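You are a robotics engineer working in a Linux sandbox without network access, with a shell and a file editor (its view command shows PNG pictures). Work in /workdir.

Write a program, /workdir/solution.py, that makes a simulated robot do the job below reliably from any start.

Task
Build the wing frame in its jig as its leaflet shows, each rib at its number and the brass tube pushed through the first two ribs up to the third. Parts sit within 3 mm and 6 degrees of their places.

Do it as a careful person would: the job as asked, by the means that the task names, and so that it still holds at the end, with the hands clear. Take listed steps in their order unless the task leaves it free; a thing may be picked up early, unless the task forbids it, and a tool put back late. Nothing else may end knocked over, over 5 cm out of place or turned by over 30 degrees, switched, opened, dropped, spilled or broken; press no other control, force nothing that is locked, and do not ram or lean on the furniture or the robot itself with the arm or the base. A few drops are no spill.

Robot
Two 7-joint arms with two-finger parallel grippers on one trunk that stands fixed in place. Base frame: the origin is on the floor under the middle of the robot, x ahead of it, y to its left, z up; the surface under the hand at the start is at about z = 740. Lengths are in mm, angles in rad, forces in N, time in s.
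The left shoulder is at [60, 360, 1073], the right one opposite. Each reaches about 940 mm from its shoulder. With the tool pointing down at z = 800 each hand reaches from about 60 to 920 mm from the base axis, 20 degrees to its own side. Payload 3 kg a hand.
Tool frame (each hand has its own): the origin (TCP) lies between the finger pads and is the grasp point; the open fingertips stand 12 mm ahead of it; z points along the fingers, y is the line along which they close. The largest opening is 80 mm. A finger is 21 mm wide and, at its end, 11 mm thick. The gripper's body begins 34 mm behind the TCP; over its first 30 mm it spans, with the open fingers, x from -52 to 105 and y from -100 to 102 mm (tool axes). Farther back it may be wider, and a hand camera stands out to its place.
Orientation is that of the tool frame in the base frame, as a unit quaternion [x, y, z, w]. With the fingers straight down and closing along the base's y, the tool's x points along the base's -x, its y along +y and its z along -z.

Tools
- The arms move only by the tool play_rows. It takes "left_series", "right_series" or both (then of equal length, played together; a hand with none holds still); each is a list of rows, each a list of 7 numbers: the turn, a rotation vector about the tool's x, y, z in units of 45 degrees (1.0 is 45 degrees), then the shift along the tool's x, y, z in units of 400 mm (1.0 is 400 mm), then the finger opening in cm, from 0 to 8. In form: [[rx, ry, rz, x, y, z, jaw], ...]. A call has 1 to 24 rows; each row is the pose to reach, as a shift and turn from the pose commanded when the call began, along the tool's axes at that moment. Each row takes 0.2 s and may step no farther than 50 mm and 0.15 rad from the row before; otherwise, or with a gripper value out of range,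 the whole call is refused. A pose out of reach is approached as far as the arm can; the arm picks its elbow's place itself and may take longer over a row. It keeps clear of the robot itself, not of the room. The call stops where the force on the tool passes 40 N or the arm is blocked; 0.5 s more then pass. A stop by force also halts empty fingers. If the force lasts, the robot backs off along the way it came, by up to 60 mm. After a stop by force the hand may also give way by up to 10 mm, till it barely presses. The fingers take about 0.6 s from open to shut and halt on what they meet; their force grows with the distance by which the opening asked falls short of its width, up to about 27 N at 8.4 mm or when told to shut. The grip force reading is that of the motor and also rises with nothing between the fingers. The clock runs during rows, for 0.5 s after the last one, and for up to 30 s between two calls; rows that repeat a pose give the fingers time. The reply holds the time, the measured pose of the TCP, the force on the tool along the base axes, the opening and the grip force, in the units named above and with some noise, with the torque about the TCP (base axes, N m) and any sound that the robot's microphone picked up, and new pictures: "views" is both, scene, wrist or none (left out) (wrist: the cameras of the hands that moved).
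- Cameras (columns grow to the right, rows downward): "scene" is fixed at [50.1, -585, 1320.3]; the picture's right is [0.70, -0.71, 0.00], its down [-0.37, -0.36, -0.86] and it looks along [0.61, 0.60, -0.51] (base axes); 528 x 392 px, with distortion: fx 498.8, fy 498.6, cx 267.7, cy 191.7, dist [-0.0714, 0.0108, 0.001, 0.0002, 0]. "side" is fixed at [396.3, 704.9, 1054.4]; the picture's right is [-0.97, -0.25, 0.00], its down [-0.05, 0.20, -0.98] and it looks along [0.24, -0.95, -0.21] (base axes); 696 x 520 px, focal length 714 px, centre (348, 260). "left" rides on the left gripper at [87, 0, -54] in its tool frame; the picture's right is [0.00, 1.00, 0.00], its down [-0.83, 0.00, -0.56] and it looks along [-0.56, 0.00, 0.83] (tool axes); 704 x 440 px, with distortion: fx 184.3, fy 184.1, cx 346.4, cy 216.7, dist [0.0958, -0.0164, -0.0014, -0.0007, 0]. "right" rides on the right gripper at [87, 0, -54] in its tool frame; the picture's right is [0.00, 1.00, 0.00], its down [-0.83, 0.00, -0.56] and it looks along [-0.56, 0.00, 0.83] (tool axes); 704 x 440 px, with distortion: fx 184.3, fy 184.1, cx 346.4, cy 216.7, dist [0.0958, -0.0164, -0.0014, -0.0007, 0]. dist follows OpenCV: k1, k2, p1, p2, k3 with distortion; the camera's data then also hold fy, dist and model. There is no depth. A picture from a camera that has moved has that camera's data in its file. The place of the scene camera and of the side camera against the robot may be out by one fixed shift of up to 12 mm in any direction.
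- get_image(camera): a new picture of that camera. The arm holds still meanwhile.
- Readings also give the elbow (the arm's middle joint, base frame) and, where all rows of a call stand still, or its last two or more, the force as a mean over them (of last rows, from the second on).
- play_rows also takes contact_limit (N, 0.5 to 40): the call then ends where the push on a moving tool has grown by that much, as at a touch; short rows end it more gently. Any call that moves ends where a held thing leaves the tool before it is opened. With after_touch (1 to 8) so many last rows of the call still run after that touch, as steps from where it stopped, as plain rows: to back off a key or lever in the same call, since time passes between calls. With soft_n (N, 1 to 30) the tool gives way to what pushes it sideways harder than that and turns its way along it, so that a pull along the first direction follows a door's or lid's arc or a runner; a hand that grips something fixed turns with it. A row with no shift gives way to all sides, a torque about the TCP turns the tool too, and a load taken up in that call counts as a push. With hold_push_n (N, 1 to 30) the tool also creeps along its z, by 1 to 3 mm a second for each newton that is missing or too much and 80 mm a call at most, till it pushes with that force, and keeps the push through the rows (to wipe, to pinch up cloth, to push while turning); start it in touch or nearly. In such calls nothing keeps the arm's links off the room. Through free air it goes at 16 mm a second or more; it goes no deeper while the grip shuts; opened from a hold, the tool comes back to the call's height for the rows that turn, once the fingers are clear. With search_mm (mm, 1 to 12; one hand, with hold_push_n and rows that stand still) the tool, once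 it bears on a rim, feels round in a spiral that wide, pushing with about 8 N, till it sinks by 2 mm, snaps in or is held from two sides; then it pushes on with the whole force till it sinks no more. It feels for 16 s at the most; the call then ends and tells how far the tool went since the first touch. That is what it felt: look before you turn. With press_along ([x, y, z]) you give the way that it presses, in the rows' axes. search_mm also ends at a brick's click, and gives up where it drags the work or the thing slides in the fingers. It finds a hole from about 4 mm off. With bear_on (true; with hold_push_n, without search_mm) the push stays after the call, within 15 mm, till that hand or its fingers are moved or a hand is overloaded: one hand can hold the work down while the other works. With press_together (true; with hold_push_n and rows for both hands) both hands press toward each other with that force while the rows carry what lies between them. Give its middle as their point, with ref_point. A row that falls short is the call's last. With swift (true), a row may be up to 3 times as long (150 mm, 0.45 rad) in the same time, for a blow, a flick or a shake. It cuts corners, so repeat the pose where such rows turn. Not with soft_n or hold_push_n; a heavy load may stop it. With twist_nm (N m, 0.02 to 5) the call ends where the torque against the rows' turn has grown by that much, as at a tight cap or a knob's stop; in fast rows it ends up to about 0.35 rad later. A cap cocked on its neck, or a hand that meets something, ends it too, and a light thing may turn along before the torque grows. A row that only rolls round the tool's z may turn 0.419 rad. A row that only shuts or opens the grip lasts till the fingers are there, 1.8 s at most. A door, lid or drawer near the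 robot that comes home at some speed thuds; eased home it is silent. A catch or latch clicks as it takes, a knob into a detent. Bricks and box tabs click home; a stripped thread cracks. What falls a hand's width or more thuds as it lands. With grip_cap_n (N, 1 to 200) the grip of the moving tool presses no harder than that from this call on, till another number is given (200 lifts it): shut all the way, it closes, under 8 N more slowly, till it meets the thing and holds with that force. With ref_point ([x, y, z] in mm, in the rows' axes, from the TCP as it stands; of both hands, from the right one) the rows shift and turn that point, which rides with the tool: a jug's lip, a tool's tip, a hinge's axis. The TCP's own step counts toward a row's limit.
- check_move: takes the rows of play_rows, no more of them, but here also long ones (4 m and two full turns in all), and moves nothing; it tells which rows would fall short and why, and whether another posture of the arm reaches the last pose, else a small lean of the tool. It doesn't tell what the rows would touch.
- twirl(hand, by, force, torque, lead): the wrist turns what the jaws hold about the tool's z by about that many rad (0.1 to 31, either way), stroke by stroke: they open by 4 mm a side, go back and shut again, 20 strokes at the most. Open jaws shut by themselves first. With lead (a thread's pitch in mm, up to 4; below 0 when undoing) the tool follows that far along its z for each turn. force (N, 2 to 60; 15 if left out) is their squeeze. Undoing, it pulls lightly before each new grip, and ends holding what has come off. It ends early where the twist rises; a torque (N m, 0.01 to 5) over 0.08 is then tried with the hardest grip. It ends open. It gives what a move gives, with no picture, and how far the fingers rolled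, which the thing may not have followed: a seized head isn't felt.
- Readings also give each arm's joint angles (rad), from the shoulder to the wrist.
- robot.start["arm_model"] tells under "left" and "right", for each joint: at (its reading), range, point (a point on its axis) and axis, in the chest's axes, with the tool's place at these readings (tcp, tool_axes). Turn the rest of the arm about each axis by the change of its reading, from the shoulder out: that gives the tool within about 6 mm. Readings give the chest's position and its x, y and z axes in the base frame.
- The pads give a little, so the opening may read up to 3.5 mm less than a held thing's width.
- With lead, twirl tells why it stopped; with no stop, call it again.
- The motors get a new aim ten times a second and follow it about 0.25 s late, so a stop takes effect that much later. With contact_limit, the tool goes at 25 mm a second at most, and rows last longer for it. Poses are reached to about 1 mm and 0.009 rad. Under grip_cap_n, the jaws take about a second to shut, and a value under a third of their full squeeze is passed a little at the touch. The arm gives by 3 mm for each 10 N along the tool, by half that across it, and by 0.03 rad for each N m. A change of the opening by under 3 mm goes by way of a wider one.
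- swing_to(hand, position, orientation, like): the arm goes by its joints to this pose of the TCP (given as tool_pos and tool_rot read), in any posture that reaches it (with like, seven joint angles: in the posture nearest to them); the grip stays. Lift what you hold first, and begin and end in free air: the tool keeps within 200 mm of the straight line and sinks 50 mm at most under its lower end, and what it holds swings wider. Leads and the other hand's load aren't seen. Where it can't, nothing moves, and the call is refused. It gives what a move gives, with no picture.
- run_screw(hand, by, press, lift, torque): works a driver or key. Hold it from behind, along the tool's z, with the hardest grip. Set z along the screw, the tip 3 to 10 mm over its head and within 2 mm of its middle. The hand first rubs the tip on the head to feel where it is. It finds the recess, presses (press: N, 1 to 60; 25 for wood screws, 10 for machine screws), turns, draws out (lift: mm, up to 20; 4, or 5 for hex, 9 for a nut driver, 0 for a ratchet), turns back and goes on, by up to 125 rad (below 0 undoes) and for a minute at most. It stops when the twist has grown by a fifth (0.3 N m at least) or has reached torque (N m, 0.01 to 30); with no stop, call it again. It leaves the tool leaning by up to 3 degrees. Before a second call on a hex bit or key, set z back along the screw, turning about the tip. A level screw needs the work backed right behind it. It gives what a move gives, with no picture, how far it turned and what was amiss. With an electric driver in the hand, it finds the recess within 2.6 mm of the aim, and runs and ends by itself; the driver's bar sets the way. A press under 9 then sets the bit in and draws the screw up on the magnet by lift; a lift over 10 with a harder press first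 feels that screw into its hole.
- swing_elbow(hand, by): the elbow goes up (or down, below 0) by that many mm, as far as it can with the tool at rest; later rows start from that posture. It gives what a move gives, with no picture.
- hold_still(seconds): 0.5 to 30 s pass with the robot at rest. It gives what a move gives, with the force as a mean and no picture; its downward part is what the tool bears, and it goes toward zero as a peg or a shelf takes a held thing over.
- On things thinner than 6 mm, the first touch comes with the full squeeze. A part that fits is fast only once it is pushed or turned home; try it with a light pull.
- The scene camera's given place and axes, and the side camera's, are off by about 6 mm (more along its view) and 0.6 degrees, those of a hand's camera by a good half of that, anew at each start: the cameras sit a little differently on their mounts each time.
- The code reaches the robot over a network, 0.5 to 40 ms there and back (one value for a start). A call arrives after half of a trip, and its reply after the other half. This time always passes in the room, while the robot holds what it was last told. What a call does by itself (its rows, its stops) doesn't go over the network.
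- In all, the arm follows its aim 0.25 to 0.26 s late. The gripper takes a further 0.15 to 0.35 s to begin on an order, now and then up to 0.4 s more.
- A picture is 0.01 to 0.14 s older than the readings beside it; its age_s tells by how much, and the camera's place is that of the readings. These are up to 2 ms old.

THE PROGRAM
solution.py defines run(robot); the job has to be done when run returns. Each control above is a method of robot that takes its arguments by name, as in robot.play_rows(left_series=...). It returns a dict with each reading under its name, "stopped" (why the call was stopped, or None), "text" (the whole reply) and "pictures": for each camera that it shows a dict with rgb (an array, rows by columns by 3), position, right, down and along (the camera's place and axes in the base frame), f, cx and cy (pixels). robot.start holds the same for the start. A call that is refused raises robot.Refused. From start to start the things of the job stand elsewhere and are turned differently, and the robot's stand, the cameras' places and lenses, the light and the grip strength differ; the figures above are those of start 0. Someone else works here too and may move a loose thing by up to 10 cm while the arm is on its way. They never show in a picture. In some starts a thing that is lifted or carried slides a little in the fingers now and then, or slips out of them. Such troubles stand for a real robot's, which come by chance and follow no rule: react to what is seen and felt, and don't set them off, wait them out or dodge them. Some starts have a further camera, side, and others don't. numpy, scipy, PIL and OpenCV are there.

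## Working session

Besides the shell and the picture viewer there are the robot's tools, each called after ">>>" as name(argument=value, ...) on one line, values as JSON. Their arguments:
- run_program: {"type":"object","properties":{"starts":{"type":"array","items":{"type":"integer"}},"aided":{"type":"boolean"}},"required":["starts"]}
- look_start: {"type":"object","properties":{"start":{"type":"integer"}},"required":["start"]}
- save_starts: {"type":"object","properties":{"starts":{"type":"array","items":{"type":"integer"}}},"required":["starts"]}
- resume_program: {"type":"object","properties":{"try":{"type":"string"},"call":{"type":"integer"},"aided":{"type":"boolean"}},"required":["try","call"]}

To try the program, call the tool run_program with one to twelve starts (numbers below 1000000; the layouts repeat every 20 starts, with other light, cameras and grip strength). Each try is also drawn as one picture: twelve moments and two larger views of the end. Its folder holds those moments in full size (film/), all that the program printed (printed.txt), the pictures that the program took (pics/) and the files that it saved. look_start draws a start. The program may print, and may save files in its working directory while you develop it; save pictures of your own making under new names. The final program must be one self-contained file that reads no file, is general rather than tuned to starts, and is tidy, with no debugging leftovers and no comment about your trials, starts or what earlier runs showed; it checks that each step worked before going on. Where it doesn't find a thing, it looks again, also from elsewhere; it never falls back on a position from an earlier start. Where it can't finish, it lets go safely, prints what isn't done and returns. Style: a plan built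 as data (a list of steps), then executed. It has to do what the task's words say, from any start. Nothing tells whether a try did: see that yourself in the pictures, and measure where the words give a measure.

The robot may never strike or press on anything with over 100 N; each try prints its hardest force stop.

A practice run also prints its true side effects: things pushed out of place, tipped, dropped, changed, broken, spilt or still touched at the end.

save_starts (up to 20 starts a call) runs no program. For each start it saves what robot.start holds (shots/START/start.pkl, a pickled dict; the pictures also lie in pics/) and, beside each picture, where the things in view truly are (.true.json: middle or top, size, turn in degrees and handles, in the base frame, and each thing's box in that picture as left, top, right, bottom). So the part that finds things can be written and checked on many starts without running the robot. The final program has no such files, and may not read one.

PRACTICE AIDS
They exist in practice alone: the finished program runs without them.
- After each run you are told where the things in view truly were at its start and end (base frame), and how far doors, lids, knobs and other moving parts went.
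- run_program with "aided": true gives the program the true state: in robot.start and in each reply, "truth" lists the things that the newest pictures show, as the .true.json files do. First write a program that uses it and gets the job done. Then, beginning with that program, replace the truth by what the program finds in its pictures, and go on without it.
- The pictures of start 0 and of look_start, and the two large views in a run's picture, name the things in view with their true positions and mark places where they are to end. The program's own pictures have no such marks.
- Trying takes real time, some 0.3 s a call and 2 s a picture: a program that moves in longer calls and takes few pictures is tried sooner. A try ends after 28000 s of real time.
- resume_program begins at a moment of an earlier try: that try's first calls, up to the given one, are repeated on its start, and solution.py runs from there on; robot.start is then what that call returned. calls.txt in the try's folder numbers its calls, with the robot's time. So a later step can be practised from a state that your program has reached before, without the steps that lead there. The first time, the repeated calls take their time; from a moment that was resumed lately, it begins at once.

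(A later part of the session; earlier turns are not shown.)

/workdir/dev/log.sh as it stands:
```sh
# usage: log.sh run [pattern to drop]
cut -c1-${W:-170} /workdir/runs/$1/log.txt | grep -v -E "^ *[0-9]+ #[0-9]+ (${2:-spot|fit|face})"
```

>>> run_program(starts=[120,121,122,123,124,125,126,127,128,129], aided=false)

```text
start 120: the program ran to its end; ended at 1453 s after 1050 calls; force stops 0; side effects: none; picture: runs/047_start120/film.png
truly, at the start (base frame, mm): wing jig middle [575.0, -191.0, 763.0], turned -83.0 degrees; first rib middle [638.0, 94.0, 762.0], turned -6.0 degrees; second rib middle [733.0, 83.0, 762.0], turned -6.0 degrees; third rib middle [574.0, 97.0, 762.0], turned -6.0 degrees; fourth rib middle [669.0, 85.0, 762.0], turned -6.0 degrees; fifth rib middle [542.0, 96.0, 762.0], turned -6.0 degrees; sixth rib middle [701.0, 78.0, 762.0], turned -6.0 degrees; seventh rib middle [605.0, 86.0, 762.0], turned -6.0 degrees; spruce spar middle [750.0, -170.0, 761.0], turned -90.0 degrees; spruce spar middle [773.0, -170.0, 761.0], turned -90.0 degrees; balsa leading edge middle [796.0, -170.0, 763.0], turned -90.0 degrees; balsa trailing edge middle [823.0, -170.0, 761.0], turned -90.0 degrees; brass joiner tube middle [727.0, -170.0, 762.0], turned -90.0 degrees; balsa tip block middle [796.0, 156.0, 750.0], turned 8.0 degrees; rib holder middle [637.0, 80.0, 749.0], turned -6.0 degrees; red spares carton middle [635.0, 363.0, 748.0], turned -95.0 degrees
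truly, at the end (base frame, mm): wing jig middle [575.0, -191.0, 763.0], turned -83.0 degrees; first rib middle [552.0, -33.0, 777.0], turned -83.0 degrees; second rib middle [556.0, -76.0, 777.0], turned -83.0 degrees; third rib middle [559.0, -120.0, 777.0], turned -83.0 degrees; fourth rib middle [562.0, -164.0, 777.0], turned -83.0 degrees; fifth rib middle [565.0, -208.0, 777.0], turned -83.0 degrees; sixth rib middle [568.0, -252.0, 777.0], turned -83.0 degrees; seventh rib middle [571.0, -296.0, 777.0], turned -83.0 degrees; spruce spar middle [539.0, -178.0, 784.0], turned -83.0 degrees; spruce spar middle [539.0, -178.0, 770.0], turned -83.0 degrees; balsa leading edge middle [505.0, -182.0, 772.0], turned -81.0 degrees; balsa trailing edge middle [624.0, -168.0, 770.0], turned -91.0 degrees; brass joiner tube middle [549.0, -68.0, 775.0], turned -83.0 degrees; balsa tip block middle [579.0, -338.0, 777.0], turned -83.0 degrees; green outer wing middle [530.0, -613.0, 763.0], turned -90.0 degrees; blue canopy middle [659.0, -545.0, 751.0], turned -90.0 degrees
truly, parts that move: brown mailer lid turns from 90 (shut) to 0 (open) degrees: -0 at the start, -0 to -0 on the way, -0 at the end; brown mailer tuck flap turns from 90 (shut) to 0 (open) degrees: -0 at the start, -0 to -0 on the way, -0 at the end; brown mailer right lid wing turns from 90 (shut) to 0 (open) degrees: 0 at the start, 0 to 0 on the way, 0 at the end; brown mailer right back ear turns from 90 (shut) to 0 (open) degrees: 0 at the start, 0 to 0 on the way, 0 at the end
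UNDONE 0

start 121: the program ran to its end; ended at 1859 s after 1283 calls; force stops 0; side effects: none; picture: runs/047_start121/film.png
truly, at the start (base frame, mm): wing jig middle [639.0, -70.0, 763.0], turned -90.0 degrees; first rib middle [638.0, 231.0, 762.0], turned -8.0 degrees; second rib middle [733.0, 216.0, 762.0], turned -8.0 degrees; third rib middle [574.0, 236.0, 762.0], turned -8.0 degrees; fourth rib middle [669.0, 221.0, 762.0], turned -8.0 degrees; fifth rib middle [542.0, 237.0, 762.0], turned -8.0 degrees; sixth rib middle [700.0, 212.0, 762.0], turned -8.0 degrees; seventh rib middle [605.0, 224.0, 762.0], turned -8.0 degrees; spruce spar middle [800.0, -70.0, 761.0], turned -90.0 degrees; spruce spar middle [823.0, -70.0, 761.0], turned -90.0 degrees; balsa leading edge middle [846.0, -70.0, 763.0], turned -90.0 degrees; balsa trailing edge middle [873.0, -70.0, 761.0], turned -90.0 degrees; brass joiner tube middle [755.0, -15.0, 744.0], turned 91.0 degrees; balsa tip block middle [823.0, 250.0, 750.0], turned 17.0 degrees; yellow flight battery middle [655.0, -370.0, 752.0], turned -86.0 degrees; brass nose weight middle [580.0, -370.0, 752.0], turned -90.0 degrees
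truly, at the end (base frame, mm): wing jig middle [639.0, -70.0, 763.0], turned -90.0 degrees; first rib middle [635.0, 90.0, 777.0], turned -90.0 degrees; second rib middle [633.0, 46.0, 777.0], turned -90.0 degrees; third rib middle [631.0, 3.0, 777.0], turned -90.0 degrees; fourth rib middle [629.0, -41.0, 777.0], turned -90.0 degrees; fifth rib middle [627.0, -86.0, 777.0], turned -90.0 degrees; sixth rib middle [625.0, -130.0, 777.0], turned -90.0 degrees; seventh rib middle [623.0, -173.0, 777.0], turned -90.0 degrees; spruce spar middle [605.0, -53.0, 784.0], turned -90.0 degrees; spruce spar middle [605.0, -53.0, 770.0], turned -90.0 degrees; balsa leading edge middle [570.0, -52.0, 772.0], turned -87.0 degrees; balsa trailing edge middle [690.0, -53.0, 770.0], turned -98.0 degrees; brass joiner tube middle [627.0, 55.0, 775.0], turned 90.0 degrees; balsa tip block middle [626.0, -216.0, 777.0], turned -90.0 degrees; green outer wing middle [580.0, -513.0, 763.0], turned -90.0 degrees; green wing's holder middle [580.0, -525.0, 749.0], turned -90.0 degrees
truly, parts that move: brown mailer right lid wing turns from 90 (shut) to 0 (open) degrees: 0 at the start, 0 to 0 on the way, 0 at the end; brown mailer right back ear turns from 90 (shut) to 0 (open) degrees: 0 at the start, 0 to 0 on the way, 0 at the end
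set the tip block on its pins: the left hand stopped in row 22 (left hand): the held thing left the tool; the commanded pose is now the measured one
feed the tube through ribs 1 and 2: the tube does not go through the ribs
UNDONE 0

start 122: the program ran to its end; ended at 1382 s after 1011 calls; force stops 0; side effects: none; picture: runs/047_start122/film.png
truly, at the start (base frame, mm): wing jig middle [539.0, -220.0, 763.0], turned -90.0 degrees; first rib middle [542.0, 94.0, 762.0], turned -16.0 degrees; second rib middle [634.0, 66.0, 762.0], turned -16.0 degrees; third rib middle [479.0, 107.0, 762.0], turned -16.0 degrees; fourth rib middle [571.0, 79.0, 762.0], turned -16.0 degrees; fifth rib middle [447.0, 112.0, 762.0], turned -16.0 degrees; sixth rib middle [601.0, 67.0, 762.0], turned -16.0 degrees; seventh rib middle [508.0, 91.0, 762.0], turned -16.0 degrees; spruce spar middle [700.0, -220.0, 761.0], turned -90.0 degrees; spruce spar middle [723.0, -220.0, 761.0], turned -90.0 degrees; balsa leading edge middle [746.0, -220.0, 763.0], turned -90.0 degrees; balsa trailing edge middle [773.0, -220.0, 761.0], turned -90.0 degrees; brass joiner tube middle [677.0, -220.0, 762.0], turned -90.0 degrees; balsa tip block middle [721.0, 39.0, 750.0], turned -15.0 degrees; rib holder middle [538.0, 79.0, 749.0], turned -16.0 degrees; brass nose weight middle [480.0, -520.0, 752.0], turned -90.0 degrees
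truly, at the end (base frame, mm): wing jig middle [539.0, -220.0, 763.0], turned -90.0 degrees; first rib middle [535.0, -60.0, 777.0], turned -90.0 degrees; second rib middle [533.0, -104.0, 777.0], turned -90.0 degrees; third rib middle [531.0, -148.0, 777.0], turned -90.0 degrees; fourth rib middle [529.0, -192.0, 777.0], turned -90.0 degrees; fifth rib middle [527.0, -236.0, 777.0], turned -90.0 degrees; sixth rib middle [525.0, -280.0, 777.0], turned -90.0 degrees; seventh rib middle [523.0, -324.0, 777.0], turned -90.0 degrees; spruce spar middle [505.0, -204.0, 784.0], turned -90.0 degrees; spruce spar middle [505.0, -203.0, 770.0], turned -90.0 degrees; balsa leading edge middle [471.0, -203.0, 772.0], turned -87.0 degrees; balsa trailing edge middle [590.0, -203.0, 770.0], turned -98.0 degrees; brass joiner tube middle [527.0, -95.0, 775.0], turned -90.0 degrees; balsa tip block middle [526.0, -366.0, 777.0], turned -90.0 degrees; blue canopy middle [609.0, -595.0, 751.0], turned -90.0 degrees; yellow flight battery middle [555.0, -520.0, 752.0], turned -86.0 degrees
truly, parts that move: brown mailer tuck flap turns from 90 (shut) to 0 (open) degrees: -0 at the start, -0 to -0 on the way, -0 at the end; brown mailer lid turns from 90 (shut) to 0 (open) degrees: -0 at the start, -0 to -0 on the way, -0 at the end; brown mailer right lid wing turns from 90 (shut) to 0 (open) degrees: 0 at the start, 0 to 0 on the way, 0 at the end
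UNDONE 0

start 123: the program ran to its end; ended at 1450 s after 1034 calls; force stops 0; side effects: none; picture: runs/047_start123/film.png
truly, at the start (base frame, mm): wing jig middle [639.0, -120.0, 763.0], turned -90.0 degrees; first rib middle [646.0, 198.0, 762.0], turned -10.0 degrees; second rib middle [740.0, 179.0, 762.0], turned -10.0 degrees; third rib middle [582.0, 206.0, 762.0], turned -10.0 degrees; fourth rib middle [676.0, 187.0, 762.0], turned -10.0 degrees; fifth rib middle [550.0, 208.0, 762.0], turned -10.0 degrees; sixth rib middle [707.0, 177.0, 762.0], turned -10.0 degrees; seventh rib middle [612.0, 192.0, 762.0], turned -10.0 degrees; spruce spar middle [785.0, -109.0, 761.0], turned -90.0 degrees; spruce spar middle [808.0, -109.0, 761.0], turned -90.0 degrees; balsa leading edge middle [831.0, -109.0, 763.0], turned -90.0 degrees; balsa trailing edge middle [858.0, -109.0, 761.0], turned -90.0 degrees; brass joiner tube middle [762.0, -108.0, 762.0], turned -90.0 degrees; balsa tip block middle [809.0, 211.0, 750.0], turned 21.0 degrees; rib holder middle [643.0, 184.0, 749.0], turned -10.0 degrees; blue spares carton middle [610.0, 417.0, 748.0], turned -84.0 degrees
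truly, at the end (base frame, mm): wing jig middle [639.0, -120.0, 763.0], turned -90.0 degrees; first rib middle [635.0, 40.0, 777.0], turned -90.0 degrees; second rib middle [633.0, -4.0, 777.0], turned -90.0 degrees; third rib middle [631.0, -48.0, 777.0], turned -90.0 degrees; fourth rib middle [628.0, -92.0, 777.0], turned -90.0 degrees; fifth rib middle [626.0, -136.0, 777.0], turned -90.0 degrees; sixth rib middle [624.0, -180.0, 777.0], turned -90.0 degrees; seventh rib middle [622.0, -224.0, 777.0], turned -90.0 degrees; spruce spar middle [605.0, -103.0, 784.0], turned -90.0 degrees; spruce spar middle [605.0, -103.0, 770.0], turned -90.0 degrees; balsa leading edge middle [571.0, -103.0, 772.0], turned -87.0 degrees; balsa trailing edge middle [690.0, -103.0, 770.0], turned -98.0 degrees; brass joiner tube middle [627.0, 4.0, 775.0], turned -90.0 degrees; balsa tip block middle [626.0, -266.0, 777.0], turned -90.0 degrees; green outer wing middle [580.0, -563.0, 763.0], turned -90.0 degrees; green wing's holder middle [580.0, -575.0, 749.0], turned -90.0 degrees
truly, parts that move: brown mailer right lid wing turns from 90 (shut) to 0 (open) degrees: 0 at the start, 0 to 0 on the way, 0 at the end; brown mailer right back ear turns from 90 (shut) to 0 (open) degrees: 0 at the start, 0 to 0 on the way, 0 at the end
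UNDONE 0

start 124: the program ran to its end; ended at 1449 s after 989 calls; force stops 0; side effects: none; picture: runs/047_start124/film.png
truly, at the start (base frame, mm): wing jig middle [539.0, -170.0, 763.0], turned -90.0 degrees; first rib middle [550.0, 170.0, 762.0], turned 9.0 degrees; second rib middle [645.0, 183.0, 762.0], turned 9.0 degrees; third rib middle [488.0, 155.0, 762.0], turned 9.0 degrees; fourth rib middle [583.0, 169.0, 762.0], turned 9.0 degrees; fifth rib middle [457.0, 146.0, 762.0], turned 9.0 degrees; sixth rib middle [615.0, 170.0, 762.0], turned 9.0 degrees; seventh rib middle [521.0, 153.0, 762.0], turned 9.0 degrees; spruce spar middle [696.0, -176.0, 761.0], turned -88.0 degrees; spruce spar middle [719.0, -176.0, 761.0], turned -88.0 degrees; balsa leading edge middle [742.0, -175.0, 763.0], turned -88.0 degrees; balsa trailing edge middle [769.0, -174.0, 761.0], turned -88.0 degrees; brass joiner tube middle [673.0, -177.0, 762.0], turned -88.0 degrees; balsa tip block middle [738.0, 89.0, 750.0], turned -13.0 degrees; rib holder middle [553.0, 155.0, 749.0], turned 9.0 degrees; red spares carton middle [585.0, 363.0, 748.0], turned -95.0 degrees
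truly, at the end (base frame, mm): wing jig middle [539.0, -170.0, 763.0], turned -90.0 degrees; first rib middle [535.0, -10.0, 777.0], turned -90.0 degrees; second rib middle [534.0, -54.0, 777.0], turned -90.0 degrees; third rib middle [531.0, -98.0, 777.0], turned -90.0 degrees; fourth rib middle [529.0, -142.0, 777.0], turned -90.0 degrees; fifth rib middle [527.0, -186.0, 777.0], turned -90.0 degrees; sixth rib middle [525.0, -230.0, 777.0], turned -90.0 degrees; seventh rib middle [524.0, -274.0, 777.0], turned -90.0 degrees; spruce spar middle [506.0, -154.0, 784.0], turned -90.0 degrees; spruce spar middle [505.0, -153.0, 770.0], turned -90.0 degrees; balsa leading edge middle [470.0, -152.0, 772.0], turned -87.0 degrees; balsa trailing edge middle [590.0, -153.0, 770.0], turned -98.0 degrees; brass joiner tube middle [528.0, -45.0, 775.0], turned -90.0 degrees; balsa tip block middle [526.0, -316.0, 777.0], turned -90.0 degrees; grey motor pod middle [704.0, -605.0, 775.0], turned -90.0 degrees; blue canopy middle [609.0, -545.0, 751.0], turned -90.0 degrees
truly, parts that move: brown mailer tuck flap turns from 90 (shut) to 0 (open) degrees: -0 at the start, -0 to -0 on the way, -0 at the end; brown mailer lid turns from 90 (shut) to 0 (open) degrees: -0 at the start, -0 to -0 on the way, -0 at the end
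UNDONE 0

start 125: the program ran to its end; ended at 1498 s after 1035 calls; force stops 0; side effects: none; picture: runs/047_start125/film.png
truly, at the start (base frame, mm): wing jig middle [589.0, -120.0, 763.0], turned -90.0 degrees; first rib middle [618.0, 172.0, 762.0], turned -1.0 degrees; second rib middle [714.0, 168.0, 762.0], turned -1.0 degrees; third rib middle [554.0, 170.0, 762.0], turned -1.0 degrees; fourth rib middle [650.0, 166.0, 762.0], turned -1.0 degrees; fifth rib middle [522.0, 166.0, 762.0], turned -1.0 degrees; sixth rib middle [682.0, 161.0, 762.0], turned -1.0 degrees; seventh rib middle [586.0, 161.0, 762.0], turned -1.0 degrees; spruce spar middle [744.0, -133.0, 761.0], turned -88.0 degrees; spruce spar middle [767.0, -132.0, 761.0], turned -88.0 degrees; balsa leading edge middle [790.0, -132.0, 763.0], turned -88.0 degrees; balsa trailing edge middle [817.0, -130.0, 761.0], turned -88.0 degrees; brass joiner tube middle [721.0, -134.0, 762.0], turned -88.0 degrees; balsa tip block middle [788.0, 216.0, 750.0], turned -2.0 degrees; rib holder middle [618.0, 157.0, 749.0], turned -1.0 degrees; blue spares carton middle [560.0, 418.0, 748.0], turned -84.0 degrees
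truly, at the end (base frame, mm): wing jig middle [589.0, -120.0, 763.0], turned -90.0 degrees; first rib middle [584.0, 40.0, 777.0], turned -90.0 degrees; second rib middle [583.0, -4.0, 777.0], turned -90.0 degrees; third rib middle [581.0, -48.0, 777.0], turned -90.0 degrees; fourth rib middle [579.0, -92.0, 777.0], turned -90.0 degrees; fifth rib middle [577.0, -136.0, 777.0], turned -90.0 degrees; sixth rib middle [575.0, -180.0, 777.0], turned -90.0 degrees; seventh rib middle [573.0, -224.0, 777.0], turned -90.0 degrees; spruce spar middle [555.0, -104.0, 784.0], turned -90.0 degrees; spruce spar middle [555.0, -102.0, 770.0], turned -90.0 degrees; balsa leading edge middle [521.0, -102.0, 772.0], turned -87.0 degrees; balsa trailing edge middle [641.0, -103.0, 770.0], turned -98.0 degrees; brass joiner tube middle [577.0, 5.0, 775.0], turned -90.0 degrees; balsa tip block middle [576.0, -266.0, 777.0], turned -90.0 degrees; green outer wing middle [530.0, -563.0, 763.0], turned -90.0 degrees; brown mailer right lid wing middle [585.0, 540.0, 741.0], turned to 0.0 degrees (shut 90.0, open 0.0)
truly, parts that move: brown mailer right lid wing turns from 90 (shut) to 0 (open) degrees: 0 at the start, 0 to 0 on the way, 0 at the end; brown mailer lid turns from 90 (shut) to 0 (open) degrees: -0 at the start, -0 to -0 on the way, -0 at the end
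UNDONE 0

start 126: the program ran to its end; ended at 1396 s after 994 calls; force stops 0; side effects: none; picture: runs/047_start126/film.png
truly, at the start (base frame, mm): wing jig middle [539.0, -70.0, 763.0], turned -90.0 degrees; first rib middle [549.0, 253.0, 762.0], turned 1.0 degrees; second rib middle [645.0, 253.0, 762.0], turned 1.0 degrees; third rib middle [485.0, 248.0, 762.0], turned 1.0 degrees; fourth rib middle [581.0, 247.0, 762.0], turned 1.0 degrees; fifth rib middle [453.0, 243.0, 762.0], turned 1.0 degrees; sixth rib middle [613.0, 244.0, 762.0], turned 1.0 degrees; seventh rib middle [517.0, 240.0, 762.0], turned 1.0 degrees; spruce spar middle [691.0, -51.0, 761.0], turned -92.0 degrees; spruce spar middle [714.0, -52.0, 761.0], turned -92.0 degrees; balsa leading edge middle [737.0, -53.0, 763.0], turned -92.0 degrees; balsa trailing edge middle [764.0, -54.0, 761.0], turned -92.0 degrees; brass joiner tube middle [668.0, -51.0, 762.0], turned -92.0 degrees; balsa tip block middle [720.0, 199.0, 750.0], turned -17.0 degrees; red spares carton middle [585.0, 463.0, 748.0], turned -95.0 degrees; blue spares carton middle [510.0, 468.0, 748.0], turned -84.0 degrees
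truly, at the end (base frame, mm): wing jig middle [539.0, -70.0, 763.0], turned -90.0 degrees; first rib middle [535.0, 90.0, 777.0], turned -90.0 degrees; second rib middle [533.0, 46.0, 777.0], turned -91.0 degrees; third rib middle [531.0, 2.0, 777.0], turned -90.0 degrees; fourth rib middle [529.0, -42.0, 777.0], turned -90.0 degrees; fifth rib middle [527.0, -86.0, 777.0], turned -90.0 degrees; sixth rib middle [525.0, -130.0, 777.0], turned -90.0 degrees; seventh rib middle [523.0, -174.0, 777.0], turned -90.0 degrees; spruce spar middle [506.0, -54.0, 784.0], turned -90.0 degrees; spruce spar middle [505.0, -53.0, 770.0], turned -90.0 degrees; balsa leading edge middle [471.0, -52.0, 772.0], turned -88.0 degrees; balsa trailing edge middle [590.0, -53.0, 770.0], turned -98.0 degrees; brass joiner tube middle [527.0, 55.0, 775.0], turned -90.0 degrees; balsa tip block middle [526.0, -216.0, 777.0], turned -90.0 degrees; grey motor pod middle [704.0, -505.0, 775.0], turned -90.0 degrees; blue fin middle [709.0, -585.0, 782.0], turned -90.0 degrees
truly, parts that move: brown mailer right lid wing turns from 90 (shut) to 0 (open) degrees: 0 at the start, 0 to 0 on the way, 0 at the end
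UNDONE 0

start 127: the program ran to its end; ended at 1435 s after 950 calls; force stops 0; side effects: none; picture: runs/047_start127/film.png
truly, at the start (base frame, mm): wing jig middle [589.0, -170.0, 763.0], turned -90.0 degrees; first rib middle [608.0, 145.0, 762.0], turned -18.0 degrees; second rib middle [699.0, 114.0, 762.0], turned -18.0 degrees; third rib middle [546.0, 160.0, 762.0], turned -18.0 degrees; fourth rib middle [637.0, 129.0, 762.0], turned -18.0 degrees; fifth rib middle [514.0, 166.0, 762.0], turned -18.0 degrees; sixth rib middle [666.0, 116.0, 762.0], turned -18.0 degrees; seventh rib middle [574.0, 143.0, 762.0], turned -18.0 degrees; spruce spar middle [741.0, -180.0, 761.0], turned -88.0 degrees; spruce spar middle [764.0, -179.0, 761.0], turned -88.0 degrees; balsa leading edge middle [787.0, -178.0, 763.0], turned -88.0 degrees; balsa trailing edge middle [813.0, -177.0, 761.0], turned -88.0 degrees; brass joiner tube middle [718.0, -181.0, 762.0], turned -88.0 degrees; balsa tip block middle [765.0, 101.0, 750.0], turned 9.0 degrees; rib holder middle [604.0, 130.0, 749.0], turned -18.0 degrees; brass nose weight middle [530.0, -470.0, 752.0], turned -90.0 degrees
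truly, at the end (base frame, mm): wing jig middle [589.0, -170.0, 763.0], turned -90.0 degrees; first rib middle [585.0, -10.0, 777.0], turned -90.0 degrees; second rib middle [583.0, -54.0, 777.0], turned -91.0 degrees; third rib middle [581.0, -98.0, 777.0], turned -90.0 degrees; fourth rib middle [579.0, -142.0, 777.0], turned -89.0 degrees; fifth rib middle [577.0, -186.0, 777.0], turned -90.0 degrees; sixth rib middle [575.0, -230.0, 777.0], turned -90.0 degrees; seventh rib middle [573.0, -274.0, 777.0], turned -90.0 degrees; spruce spar middle [555.0, -154.0, 784.0], turned -90.0 degrees; spruce spar middle [555.0, -153.0, 770.0], turned -90.0 degrees; balsa leading edge middle [521.0, -153.0, 772.0], turned -87.0 degrees; balsa trailing edge middle [640.0, -153.0, 770.0], turned -98.0 degrees; brass joiner tube middle [577.0, -46.0, 775.0], turned -91.0 degrees; balsa tip block middle [576.0, -316.0, 777.0], turned -90.0 degrees; blue canopy middle [659.0, -545.0, 751.0], turned -90.0 degrees; green outer wing middle [530.0, -613.0, 763.0], turned -90.0 degrees
truly, parts that move: brown mailer lid turns from 90 (shut) to 0 (open) degrees: -0 at the start, -0 to -0 on the way, -0 at the end; brown mailer tuck flap turns from 90 (shut) to 0 (open) degrees: -0 at the start, -0 to -0 on the way, -0 at the end; brown mailer right lid wing turns from 90 (shut) to 0 (open) degrees: 0 at the start, 0 to 0 on the way, 0 at the end
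UNDONE 0

start 128: the program ran to its end; ended at 1431 s after 943 calls; force stops 0; side effects: none; picture: runs/047_start128/film.png
truly, at the start (base frame, mm): wing jig middle [589.0, -120.0, 763.0], turned -90.0 degrees; first rib middle [614.0, 204.0, 762.0], turned 4.0 degrees; second rib middle [710.0, 208.0, 762.0], turned 4.0 degrees; third rib middle [551.0, 196.0, 762.0], turned 4.0 degrees; fourth rib middle [647.0, 200.0, 762.0], turned 4.0 degrees; fifth rib middle [519.0, 189.0, 762.0], turned 4.0 degrees; sixth rib middle [679.0, 198.0, 762.0], turned 4.0 degrees; seventh rib middle [583.0, 190.0, 762.0], turned 4.0 degrees; spruce spar middle [741.0, -101.0, 761.0], turned -90.0 degrees; spruce spar middle [764.0, -101.0, 761.0], turned -90.0 degrees; balsa leading edge middle [787.0, -101.0, 763.0], turned -90.0 degrees; balsa trailing edge middle [814.0, -101.0, 761.0], turned -90.0 degrees; brass joiner tube middle [718.0, -80.0, 760.0], turned 87.0 degrees; balsa tip block middle [793.0, 183.0, 750.0], turned 3.0 degrees; rib holder middle [615.0, 189.0, 749.0], turned 4.0 degrees; red spares carton middle [635.0, 413.0, 748.0], turned -95.0 degrees
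truly, at the end (base frame, mm): wing jig middle [589.0, -120.0, 763.0], turned -90.0 degrees; first rib middle [585.0, 40.0, 777.0], turned -90.0 degrees; second rib middle [583.0, -4.0, 777.0], turned -91.0 degrees; third rib middle [581.0, -48.0, 777.0], turned -90.0 degrees; fourth rib middle [579.0, -91.0, 777.0], turned -90.0 degrees; fifth rib middle [577.0, -136.0, 777.0], turned -90.0 degrees; sixth rib middle [576.0, -180.0, 777.0], turned -90.0 degrees; seventh rib middle [574.0, -223.0, 777.0], turned -90.0 degrees; spruce spar middle [555.0, -104.0, 784.0], turned -90.0 degrees; spruce spar middle [555.0, -103.0, 770.0], turned -90.0 degrees; balsa leading edge middle [521.0, -102.0, 772.0], turned -87.0 degrees; balsa trailing edge middle [641.0, -103.0, 770.0], turned -98.0 degrees; brass joiner tube middle [577.0, 4.0, 775.0], turned 90.0 degrees; balsa tip block middle [576.0, -266.0, 777.0], turned -89.0 degrees; green outer wing middle [530.0, -563.0, 763.0], turned -90.0 degrees; brown mailer right lid wing middle [585.0, 540.0, 741.0], turned to 0.0 degrees (shut 90.0, open 0.0)
truly, parts that move: brown mailer right lid wing turns from 90 (shut) to 0 (open) degrees: 0 at the start, 0 to 0 on the way, 0 at the end; brown mailer lid turns from 90 (shut) to 0 (open) degrees: -0 at the start, -0 to -0 on the way, -0 at the end
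UNDONE 0

start 129: the program ran to its end; ended at 1436 s after 1004 calls; force stops 0; side effects: none; picture: runs/047_start129/film.png
truly, at the start (base frame, mm): wing jig middle [589.0, -220.0, 763.0], turned -90.0 degrees; first rib middle [589.0, 89.0, 762.0], turned 15.0 degrees; second rib middle [682.0, 113.0, 762.0], turned 15.0 degrees; third rib middle [529.0, 69.0, 762.0], turned 15.0 degrees; fourth rib middle [622.0, 92.0, 762.0], turned 15.0 degrees; fifth rib middle [499.0, 56.0, 762.0], turned 15.0 degrees; sixth rib middle [654.0, 97.0, 762.0], turned 15.0 degrees; seventh rib middle [562.0, 69.0, 762.0], turned 15.0 degrees; spruce spar middle [750.0, -220.0, 761.0], turned -90.0 degrees; spruce spar middle [773.0, -220.0, 761.0], turned -90.0 degrees; balsa leading edge middle [796.0, -220.0, 763.0], turned -90.0 degrees; balsa trailing edge middle [823.0, -220.0, 761.0], turned -90.0 degrees; brass joiner tube middle [727.0, -220.0, 762.0], turned -90.0 degrees; balsa tip block middle [780.0, 89.0, 750.0], turned 21.0 degrees; rib holder middle [593.0, 75.0, 749.0], turned 15.0 degrees; brass nose weight middle [530.0, -520.0, 752.0], turned -90.0 degrees
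truly, at the end (base frame, mm): wing jig middle [589.0, -220.0, 763.0], turned -90.0 degrees; first rib middle [584.0, -60.0, 777.0], turned -90.0 degrees; second rib middle [583.0, -104.0, 777.0], turned -90.0 degrees; third rib middle [581.0, -148.0, 777.0], turned -90.0 degrees; fourth rib middle [579.0, -192.0, 777.0], turned -90.0 degrees; fifth rib middle [578.0, -236.0, 777.0], turned -90.0 degrees; sixth rib middle [576.0, -280.0, 777.0], turned -90.0 degrees; seventh rib middle [574.0, -324.0, 777.0], turned -90.0 degrees; spruce spar middle [555.0, -203.0, 784.0], turned -90.0 degrees; spruce spar middle [555.0, -203.0, 770.0], turned -90.0 degrees; balsa leading edge middle [520.0, -202.0, 772.0], turned -87.0 degrees; balsa trailing edge middle [640.0, -203.0, 770.0], turned -98.0 degrees; brass joiner tube middle [577.0, -96.0, 775.0], turned 90.0 degrees; balsa tip block middle [576.0, -366.0, 777.0], turned -90.0 degrees; yellow flight battery middle [605.0, -520.0, 752.0], turned -86.0 degrees; brown mailer lid middle [584.0, 543.0, 741.0], turned to -0.0 degrees (shut 90.0, open 0.0)
truly, parts that move: brown mailer lid turns from 90 (shut) to 0 (open) degrees: -0 at the start, -0 to -0 on the way, -0 at the end; brown mailer tuck flap turns from 90 (shut) to 0 (open) degrees: -0 at the start, -0 to -0 on the way, -0 at the end; brown mailer right lid wing turns from 90 (shut) to 0 (open) degrees: 0 at the start, 0 to 0 on the way, 0 at the end
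UNDONE 0
```

```bash
cd /workdir; W=200 sh dev/log.sh 047_start121 'face|STATE|ribs|press |spot|fit|found|parked|drag|last look|can_go' | awk '/STEP feed the tube/{f=1} f'; echo; W=200 sh dev/log.sh 047_start121 'face|STATE|ribs|press |spot|fit|found|parked|drag|last look|can_go' | awk '/STEP lay the lower/{exit} 1'
```

```text
1607 #969 STEP feed the tube through ribs 1 and 2 0
1615 #969 route tube 34.50 Lf x18 z9.0 l0 r0 o13 c20 drag:L y1 l0 by(2 75)
1646 #980 route tube 34.50 Lf x18 z9.0 l0 r0 o13 c20 drag:L y1 l0 by(2 75)
1659 #984 shove down True (0.64 -0.25 -0.26) (-0.10 0.30 0.20)
1673 #993 shoved (3.24 74.05 -0.16) (2.26 74.97 0.00) (-0.20 -2.60 3.60)
1678 #994 route tube 19.50 Lf x18 z9.0 l0 r0 o13 c20 None
1694 #1000 route tube 19.50 Lf x18 z9.0 l0 r0 o13 c20 None
1713 #1019 gripped tube 6.80 8.00 (-0.16 0.13 -0.92) (-0.21 0.01 -0.01)
1740 #1038 TIP 1.60 -1.18 (0.30 0.10 1.97)
1755 #1052 feed 88.00 ((0 0) (0 0)) [91.13 -0.51 -0.45 | 0.29 0.02 -0.09] (0.70 -0.20 0.10)
1779 #1063 feed 44.00 ((0 0) (0 0)) [46.92 -0.13 -0.13 | -0.11 0.10 -0.00] (0.40 0.40 -0.30)
1780 #1064 touch 5.60 (0.20 -0.30 0.00)
1786 #1065 touch 0.81 (0.10 -0.20 -0.10)
1788 #1066 touch 0.90 (0.70 -0.30 0.40)
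1799 #1074 feed 44.00 ((0 0) (0.00 0.60)) [47.34 -0.04 -0.25 | -0.03 0.67 0.08] (-0.60 -0.60 0.00)
1801 #1075 touch 4.95 (-0.50 0.00 0.80)
1802 #1076 touch 4.94 (0.00 -0.70 0.50)
1819 #1088 feed 44.00 ((0 0) (0.00 1.20)) [47.19 0.63 -0.38 | 0.13 1.81 -0.08] (0.10 -0.50 0.50)
1822 #1089 touch 4.93 (-0.30 0.20 0.80)
1824 #1090 touch 2.99 (0.30 -0.40 0.20)
1825 #1091 touch 2.99 (0.10 -0.40 0.40)
1837 #1099 feed 44.00 ((0 0) (-1.00 0.50)) [46.94 0.01 -0.32 | 0.07 0.75 1.21] (0.40 0.50 2.70)
1840 #1100 touch 4.62 (0.40 0.30 1.20)
1842 #1101 touch 4.63 (0.70 1.00 2.30)
1861 #1113 feed 44.00 ((0 0) (1.00 0.50)) [46.96 -0.77 -0.57 | 0.36 0.60 -1.22] (0.00 -0.70 0.50)
1863 #1114 touch 5.44 (0.20 0.00 0.80)
1866 #1115 touch 3.04 (-0.40 -0.60 1.20)
1868 #1116 touch 3.03 (-0.80 0.40 0.90)
1878 #1118 SETBACK the tube does not go through the ribs 
1893 #1128 lowered [0.14 0.21 -0.70 | -0.15 0.21 -0.07] (-0.10 0.40 0.40)
1928 #1146 STEP feed the tube through ribs 1 and 2 1
1931 #1146 route tube 19.50 Lf x18 z9.0 l0 r0 o13 c20 None
1946 #1152 route tube 19.50 Lf x18 z9.0 l0 r0 o13 c20 None
1963 #1170 gripped tube 7.10 8.00 (-0.09 -0.22 0.42) (-0.25 -0.01 0.04)
1983 #1186 TIP 0.80 -0.10 (-0.39 0.06 1.87)
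1993 #1197 feed 88.00 ((0 0) (0 0)) [91.10 -0.02 -0.71 | 0.08 -0.18 0.04] (0.10 0.00 0.50)
1998 #1198 touch 2.82 (-0.80 -1.10 0.10)
2001 #1199 touch 2.58 (-0.70 0.10 1.00)
2018 #1212 TIP 0.80 0.35 (0.11 -0.13 1.56)
2034 #1226 feed 88.00 ((0 0.60) (0 0.60)) [91.43 0.64 0.47 | -0.16 0.21 0.08] (0.30 -0.70 0.00)
2040 #1227 touch 1.90 (-0.10 0.50 1.00)
2058 #1236 feed 44.00 ((0 0.60) (0.00 0.60)) [46.68 0.13 0.16 | 0.16 -0.11 -0.16] (-0.40 0.00 0.70)
2070 #1243 PLACED tube 0.66 [0.20 0.38 -0.31 | -0.01 0.22 -0.13] (0.20 0.49 0.50)
2070 #1243 STEP push the tube up to rib 3 0
2098 #1254 pushed [61.04 0.83 6.89 | -179.85 0.15 -0.04] (-0.10 -0.80 -0.80)
2107 #1259 PLACED tube 0.91 [0.35 -0.22 -0.02 | -0.00 0.05 -0.43] (0.35 0.60 0.07)
2107 #1259 STEP check the whole frame 0
2153 #1281 PLACED tip block 0.92 [-0.20 -0.39 -0.06 | 0.10 -0.20 0.32] (0.21 0.67 0.24)
2153 #1281 PLACED lower spar 0.94 [-0.01 -0.39 -0.13 | 0.34 -0.03 -0.05] (0.01 0.52 0.20)
2153 #1281 PLACED leading edge 0.95 [0.89 0.46 0.28 | 0.77 -0.05 0.03] (0.89 0.53 0.40)
2154 #1281 PLACED trailing edge 0.92 [-0.02 0.23 0.53 | -0.65 -0.26 -0.03] (0.02 0.32 1.21)
2154 #1281 PLACED rib 1 0.88 [0.10 -0.50 0.79 | 1.46 -0.10 -0.05] (0.10 0.58 0.95)
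2154 #1281 PLACED rib 2 0.96 [0.02 0.11 0.34 | -0.36 -0.19 -0.06] (0.02 0.15 0.63)
2154 #1281 PLACED rib 3 0.94 [-0.30 0.04 0.34 | -0.82 -0.12 0.10] (0.30 0.18 0.52)
2155 #1281 PLACED rib 4 0.97 [-0.51 0.35 0.06 | -0.06 -0.19 0.04] (0.51 0.41 0.31)
2155 #1281 PLACED rib 5 0.95 [-0.27 -0.20 0.15 | 0.77 0.03 0.20] (0.27 0.29 0.17)
2155 #1281 PLACED rib 6 0.96 [-0.37 0.02 0.14 | -0.17 -0.22 0.31] (0.37 0.37 0.39)
2155 #1281 PLACED rib 7 0.94 [-0.55 -0.08 0.11 | -2.24 -0.19 -0.03] (0.55 0.12 0.31)
2155 #1281 PLACED upper spar 0.97 [0.24 0.06 0.38 | 0.37 -0.03 -0.01] (0.24 0.10 0.45)
2156 #1281 PLACED tube 0.94 [0.97 -0.26 -0.33 | -0.00 -0.08 -0.41] (0.97 0.62 0.40)
2163 #1283 UNDONE ()

   3 #0 STEP find the jig and the parts 0
 145 #40 mount right [-1.10 -0.92 2.21 | -0.14 0.24 0.09]
 156 #40 mount left [1.58 -0.48 -1.25 | -0.20 0.03 -0.17]
 230 #49 STEP set the tip block on its pins 0
 238 #49 route tip block 16.62 Lf x-3 z18.0 l-8 r5 o44 c17 None
 261 #55 route tip block 16.61 Lf x-3 z18.0 l-8 r5 o44 c17 None
 288 #81 gripped tip block 29.40 30.10 (-0.24 -0.55 -0.36) (0.07 -0.02 0.08)
 297 #84 stopped stopped in row 22 (left hand): the held thing left the tool; the commanded pose is now the measured one
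 297 #84 SHORT [623.36 -215.21 832.12 | 180.00 -8.00 0.12] [630.60 -201.00 834.60 | 179.73 -8.25 3.70] 13.92 time: 166.3 (0.49 1.17 0.57 0.97 -0.72 1.07 -2.01)
 297 #84 SETBACK the left hand stopped in row 22 (left hand): the held thing left the tool; the commanded pose is now the measured one 
 404 #125 sightings (0.55 0.54 0.53 0.53) [669.62 -118.80 765.85 | -180.00 0.00 -160.00]
 435 #136 sightings (0.65 0.64 0.63 0.62) [673.63 -118.81 789.85 | -180.00 0.00 -164.00]
 444 #136 hunted tip block 0.98 (673.99 -117.35 778.19) [671.32 -118.42 768.77 | -0.39 16.08 21.69]
 444 #136 STEP set the tip block on its pins 1
 446 #136 route tip block 8.00 R x-3 z15.0 l0 r0 o35 c8 None
 467 #142 route tip block 8.00 R x-3 z15.0 l0 r0 o35 c8 None
 490 #169 gripped tip block 29.70 30.10 (0.25 0.12 -0.89) (-0.02 0.07 -0.05)
 499 #172 HOLD tip block 0.92 0.12 29.70
 518 #189 poke 0 0 16 [0.18 0.11 -0.41 | -0.02 -0.11 0.24] (-0.58 0.02 4.49)
 526 #195 PLACED tip block 0.97 [-0.10 0.20 -0.07 | 0.03 0.04 0.58] (0.10 0.72 0.11)
```

View /workdir/runs/047_start121/film.png

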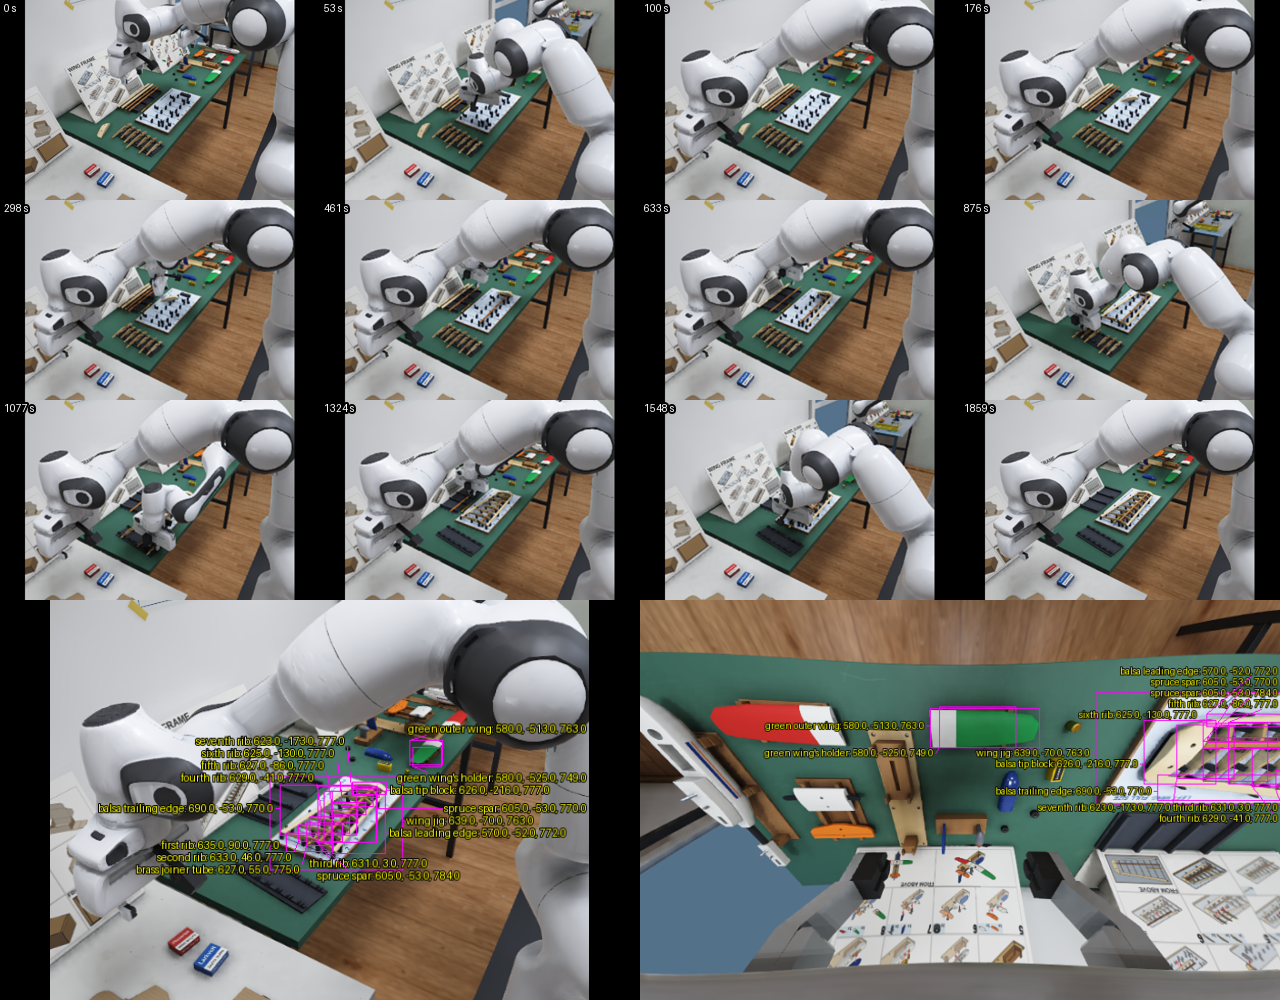

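```bash
cd /workdir; grep -h "SETBACK" runs/0[34]*/log.txt | sed 's/^ *[0-9]* #[0-9]* //; s/row [0-9]*/row N/' | cut -c1-110 | sort | uniq -c | sort -rn | head -50; echo; grep -l -E "has moved|not where it was" runs/0*/log.txt
```

```text
     10 SETBACK there is no room to grip the upper spar 
     10 SETBACK the tube does not go through the ribs 
      8 SETBACK there is no room to grip the tube 
      7 SETBACK there is no room to grip the trailing edge 
      7 SETBACK the tube is not in its place 
      7 SETBACK the rib 2 is not in its place 
      6 SETBACK the leading edge was not found 
      6 SETBACK not in place: tube 
      5 SETBACK the tip block was not found 
      5 SETBACK the lower spar was not found 
      4 SETBACK there is no room to grip the leading edge 
      4 SETBACK the trailing edge was not found 
      4 SETBACK the right hand stopped in row N (right hand): the held thing left the tool; the commanded pose is now 
      4 SETBACK the left hand stopped in row N (left hand): the held thing left the tool; the commanded pose is now th
      4 SETBACK the jig was not found 
      3 SETBACK the upper spar is not in its place 
      3 SETBACK the hands find no way to turn the rib 4 
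      2 SETBACK the right hand fell short 
      2 SETBACK the pictures of the jig do not agree 
      2 SETBACK the leading edge is not in its place 
      2 SETBACK the fingers met something beside the tip block 
      1 SETBACK there is no room to grip the trailing edge Traceback (most recent call last):
      1 SETBACK the upper spar does not go into its place 
      1 SETBACK the tip block has moved 
      1 SETBACK the rib 7 is not where it was Traceback (most recent call last):
      1 SETBACK the rib 7 is not in its place 
      1 SETBACK the rib 6 was not found Traceback (most recent call last):
      1 SETBACK the rib 5 was not found Traceback (most recent call last):
      1 SETBACK the rib 4 was not found 
      1 SETBACK the rib 4 is not where it was Traceback (most recent call last):
      1 SETBACK the rib 3 was not found Traceback (most recent call last):
      1 SETBACK the rib 3 was not found 
      1 SETBACK the rib 2 was not found Traceback (most recent call last):
      1 SETBACK the rib 2 was not found 
      1 SETBACK the rib 1 was not found Traceback (most recent call last):
      1 SETBACK the rib 1 was not found 
      1 SETBACK the lower spar is not in its place
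      1 SETBACK the leading edge does not go into its place
      1 SETBACK the leading edge could not be brought into reach 
      1 SETBACK the jig is not where it was 
      1 SETBACK the fingers met something beside the trailing edge
      1 SETBACK the fingers met something beside the tip block

runs/022_start4/log.txt
runs/025_start21/log.txt
runs/025_start33/log.txt
runs/026_start21/log.txt
runs/026_start5/log.txt
runs/027_start32/log.txt
runs/030_start74/log.txt
runs/034_start46/log.txt
runs/039_start76/log.txt
```

```bash
cd /workdir; for r in runs/047_*; do echo $r; grep -E " (touch|poke [^0]|poke 0 [^0]|SETBACK|SLOW|UNWIND|blocked|SOUND|stopped)" $r/log.txt | cut -c1-150; done | head -70; cat src/c_vision.py | head -0
```

```text
runs/047_start120
 977 #558 poke -0.70 0 14 [-0.51 0.70 0.24 | 0.05 0.04 -0.07] (-0.44 1.68 4.44)
1638 #994 touch 4.35 (0.10 0.00 0.90)
runs/047_start121
 297 #84 stopped stopped in row 22 (left hand): the held thing left the tool; the commanded pose is now the measured one
 297 #84 SETBACK the left hand stopped in row 22 (left hand): the held thing left the tool; the commanded pose is now the measured one 
1780 #1064 touch 5.60 (0.20 -0.30 0.00)
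1786 #1065 touch 0.81 (0.10 -0.20 -0.10)
1788 #1066 touch 0.90 (0.70 -0.30 0.40)
1801 #1075 touch 4.95 (-0.50 0.00 0.80)
1802 #1076 touch 4.94 (0.00 -0.70 0.50)
1822 #1089 touch 4.93 (-0.30 0.20 0.80)
1824 #1090 touch 2.99 (0.30 -0.40 0.20)
1825 #1091 touch 2.99 (0.10 -0.40 0.40)
1840 #1100 touch 4.62 (0.40 0.30 1.20)
1842 #1101 touch 4.63 (0.70 1.00 2.30)
1863 #1114 touch 5.44 (0.20 0.00 0.80)
1866 #1115 touch 3.04 (-0.40 -0.60 1.20)
1868 #1116 touch 3.03 (-0.80 0.40 0.90)
1878 #1118 SETBACK the tube does not go through the ribs 
1998 #1198 touch 2.82 (-0.80 -1.10 0.10)
2001 #1199 touch 2.58 (-0.70 0.10 1.00)
2040 #1227 touch 1.90 (-0.10 0.50 1.00)
runs/047_start122
 814 #458 poke -0.70 0 23 [-0.45 0.23 6.11 | 0.10 -0.18 -0.39] (-0.10 0.93 1.79)
 882 #504 poke 0 1 23 [0.36 0.54 0.08 | 0.12 -0.15 0.06] (-0.88 1.32 4.62)
runs/047_start123
runs/047_start124
runs/047_start125
1026 #587 poke -0.70 0 14 [-0.22 -0.09 6.22 | 0.30 0.05 0.17] (-0.06 -0.25 1.52)
1317 #785 poke -0.70 0 14 [-0.54 0.22 -2.26 | -0.29 -0.33 -0.05] (0.53 0.91 4.28)
runs/047_start126
1534 #933 touch 4.54 (-1.10 0.00 1.00)
1535 #934 touch 4.64 (-1.20 0.00 0.00)
runs/047_start127
runs/047_start128
runs/047_start129
 905 #513 poke -0.70 0 23 [-0.41 0.15 -0.04 | 0.14 0.10 0.05] (-0.61 0.94 4.65)
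1626 #958 touch 0.60 (-0.40 0.10 0.90)
1641 #963 touch 6.13 (-0.30 0.10 0.30)
```

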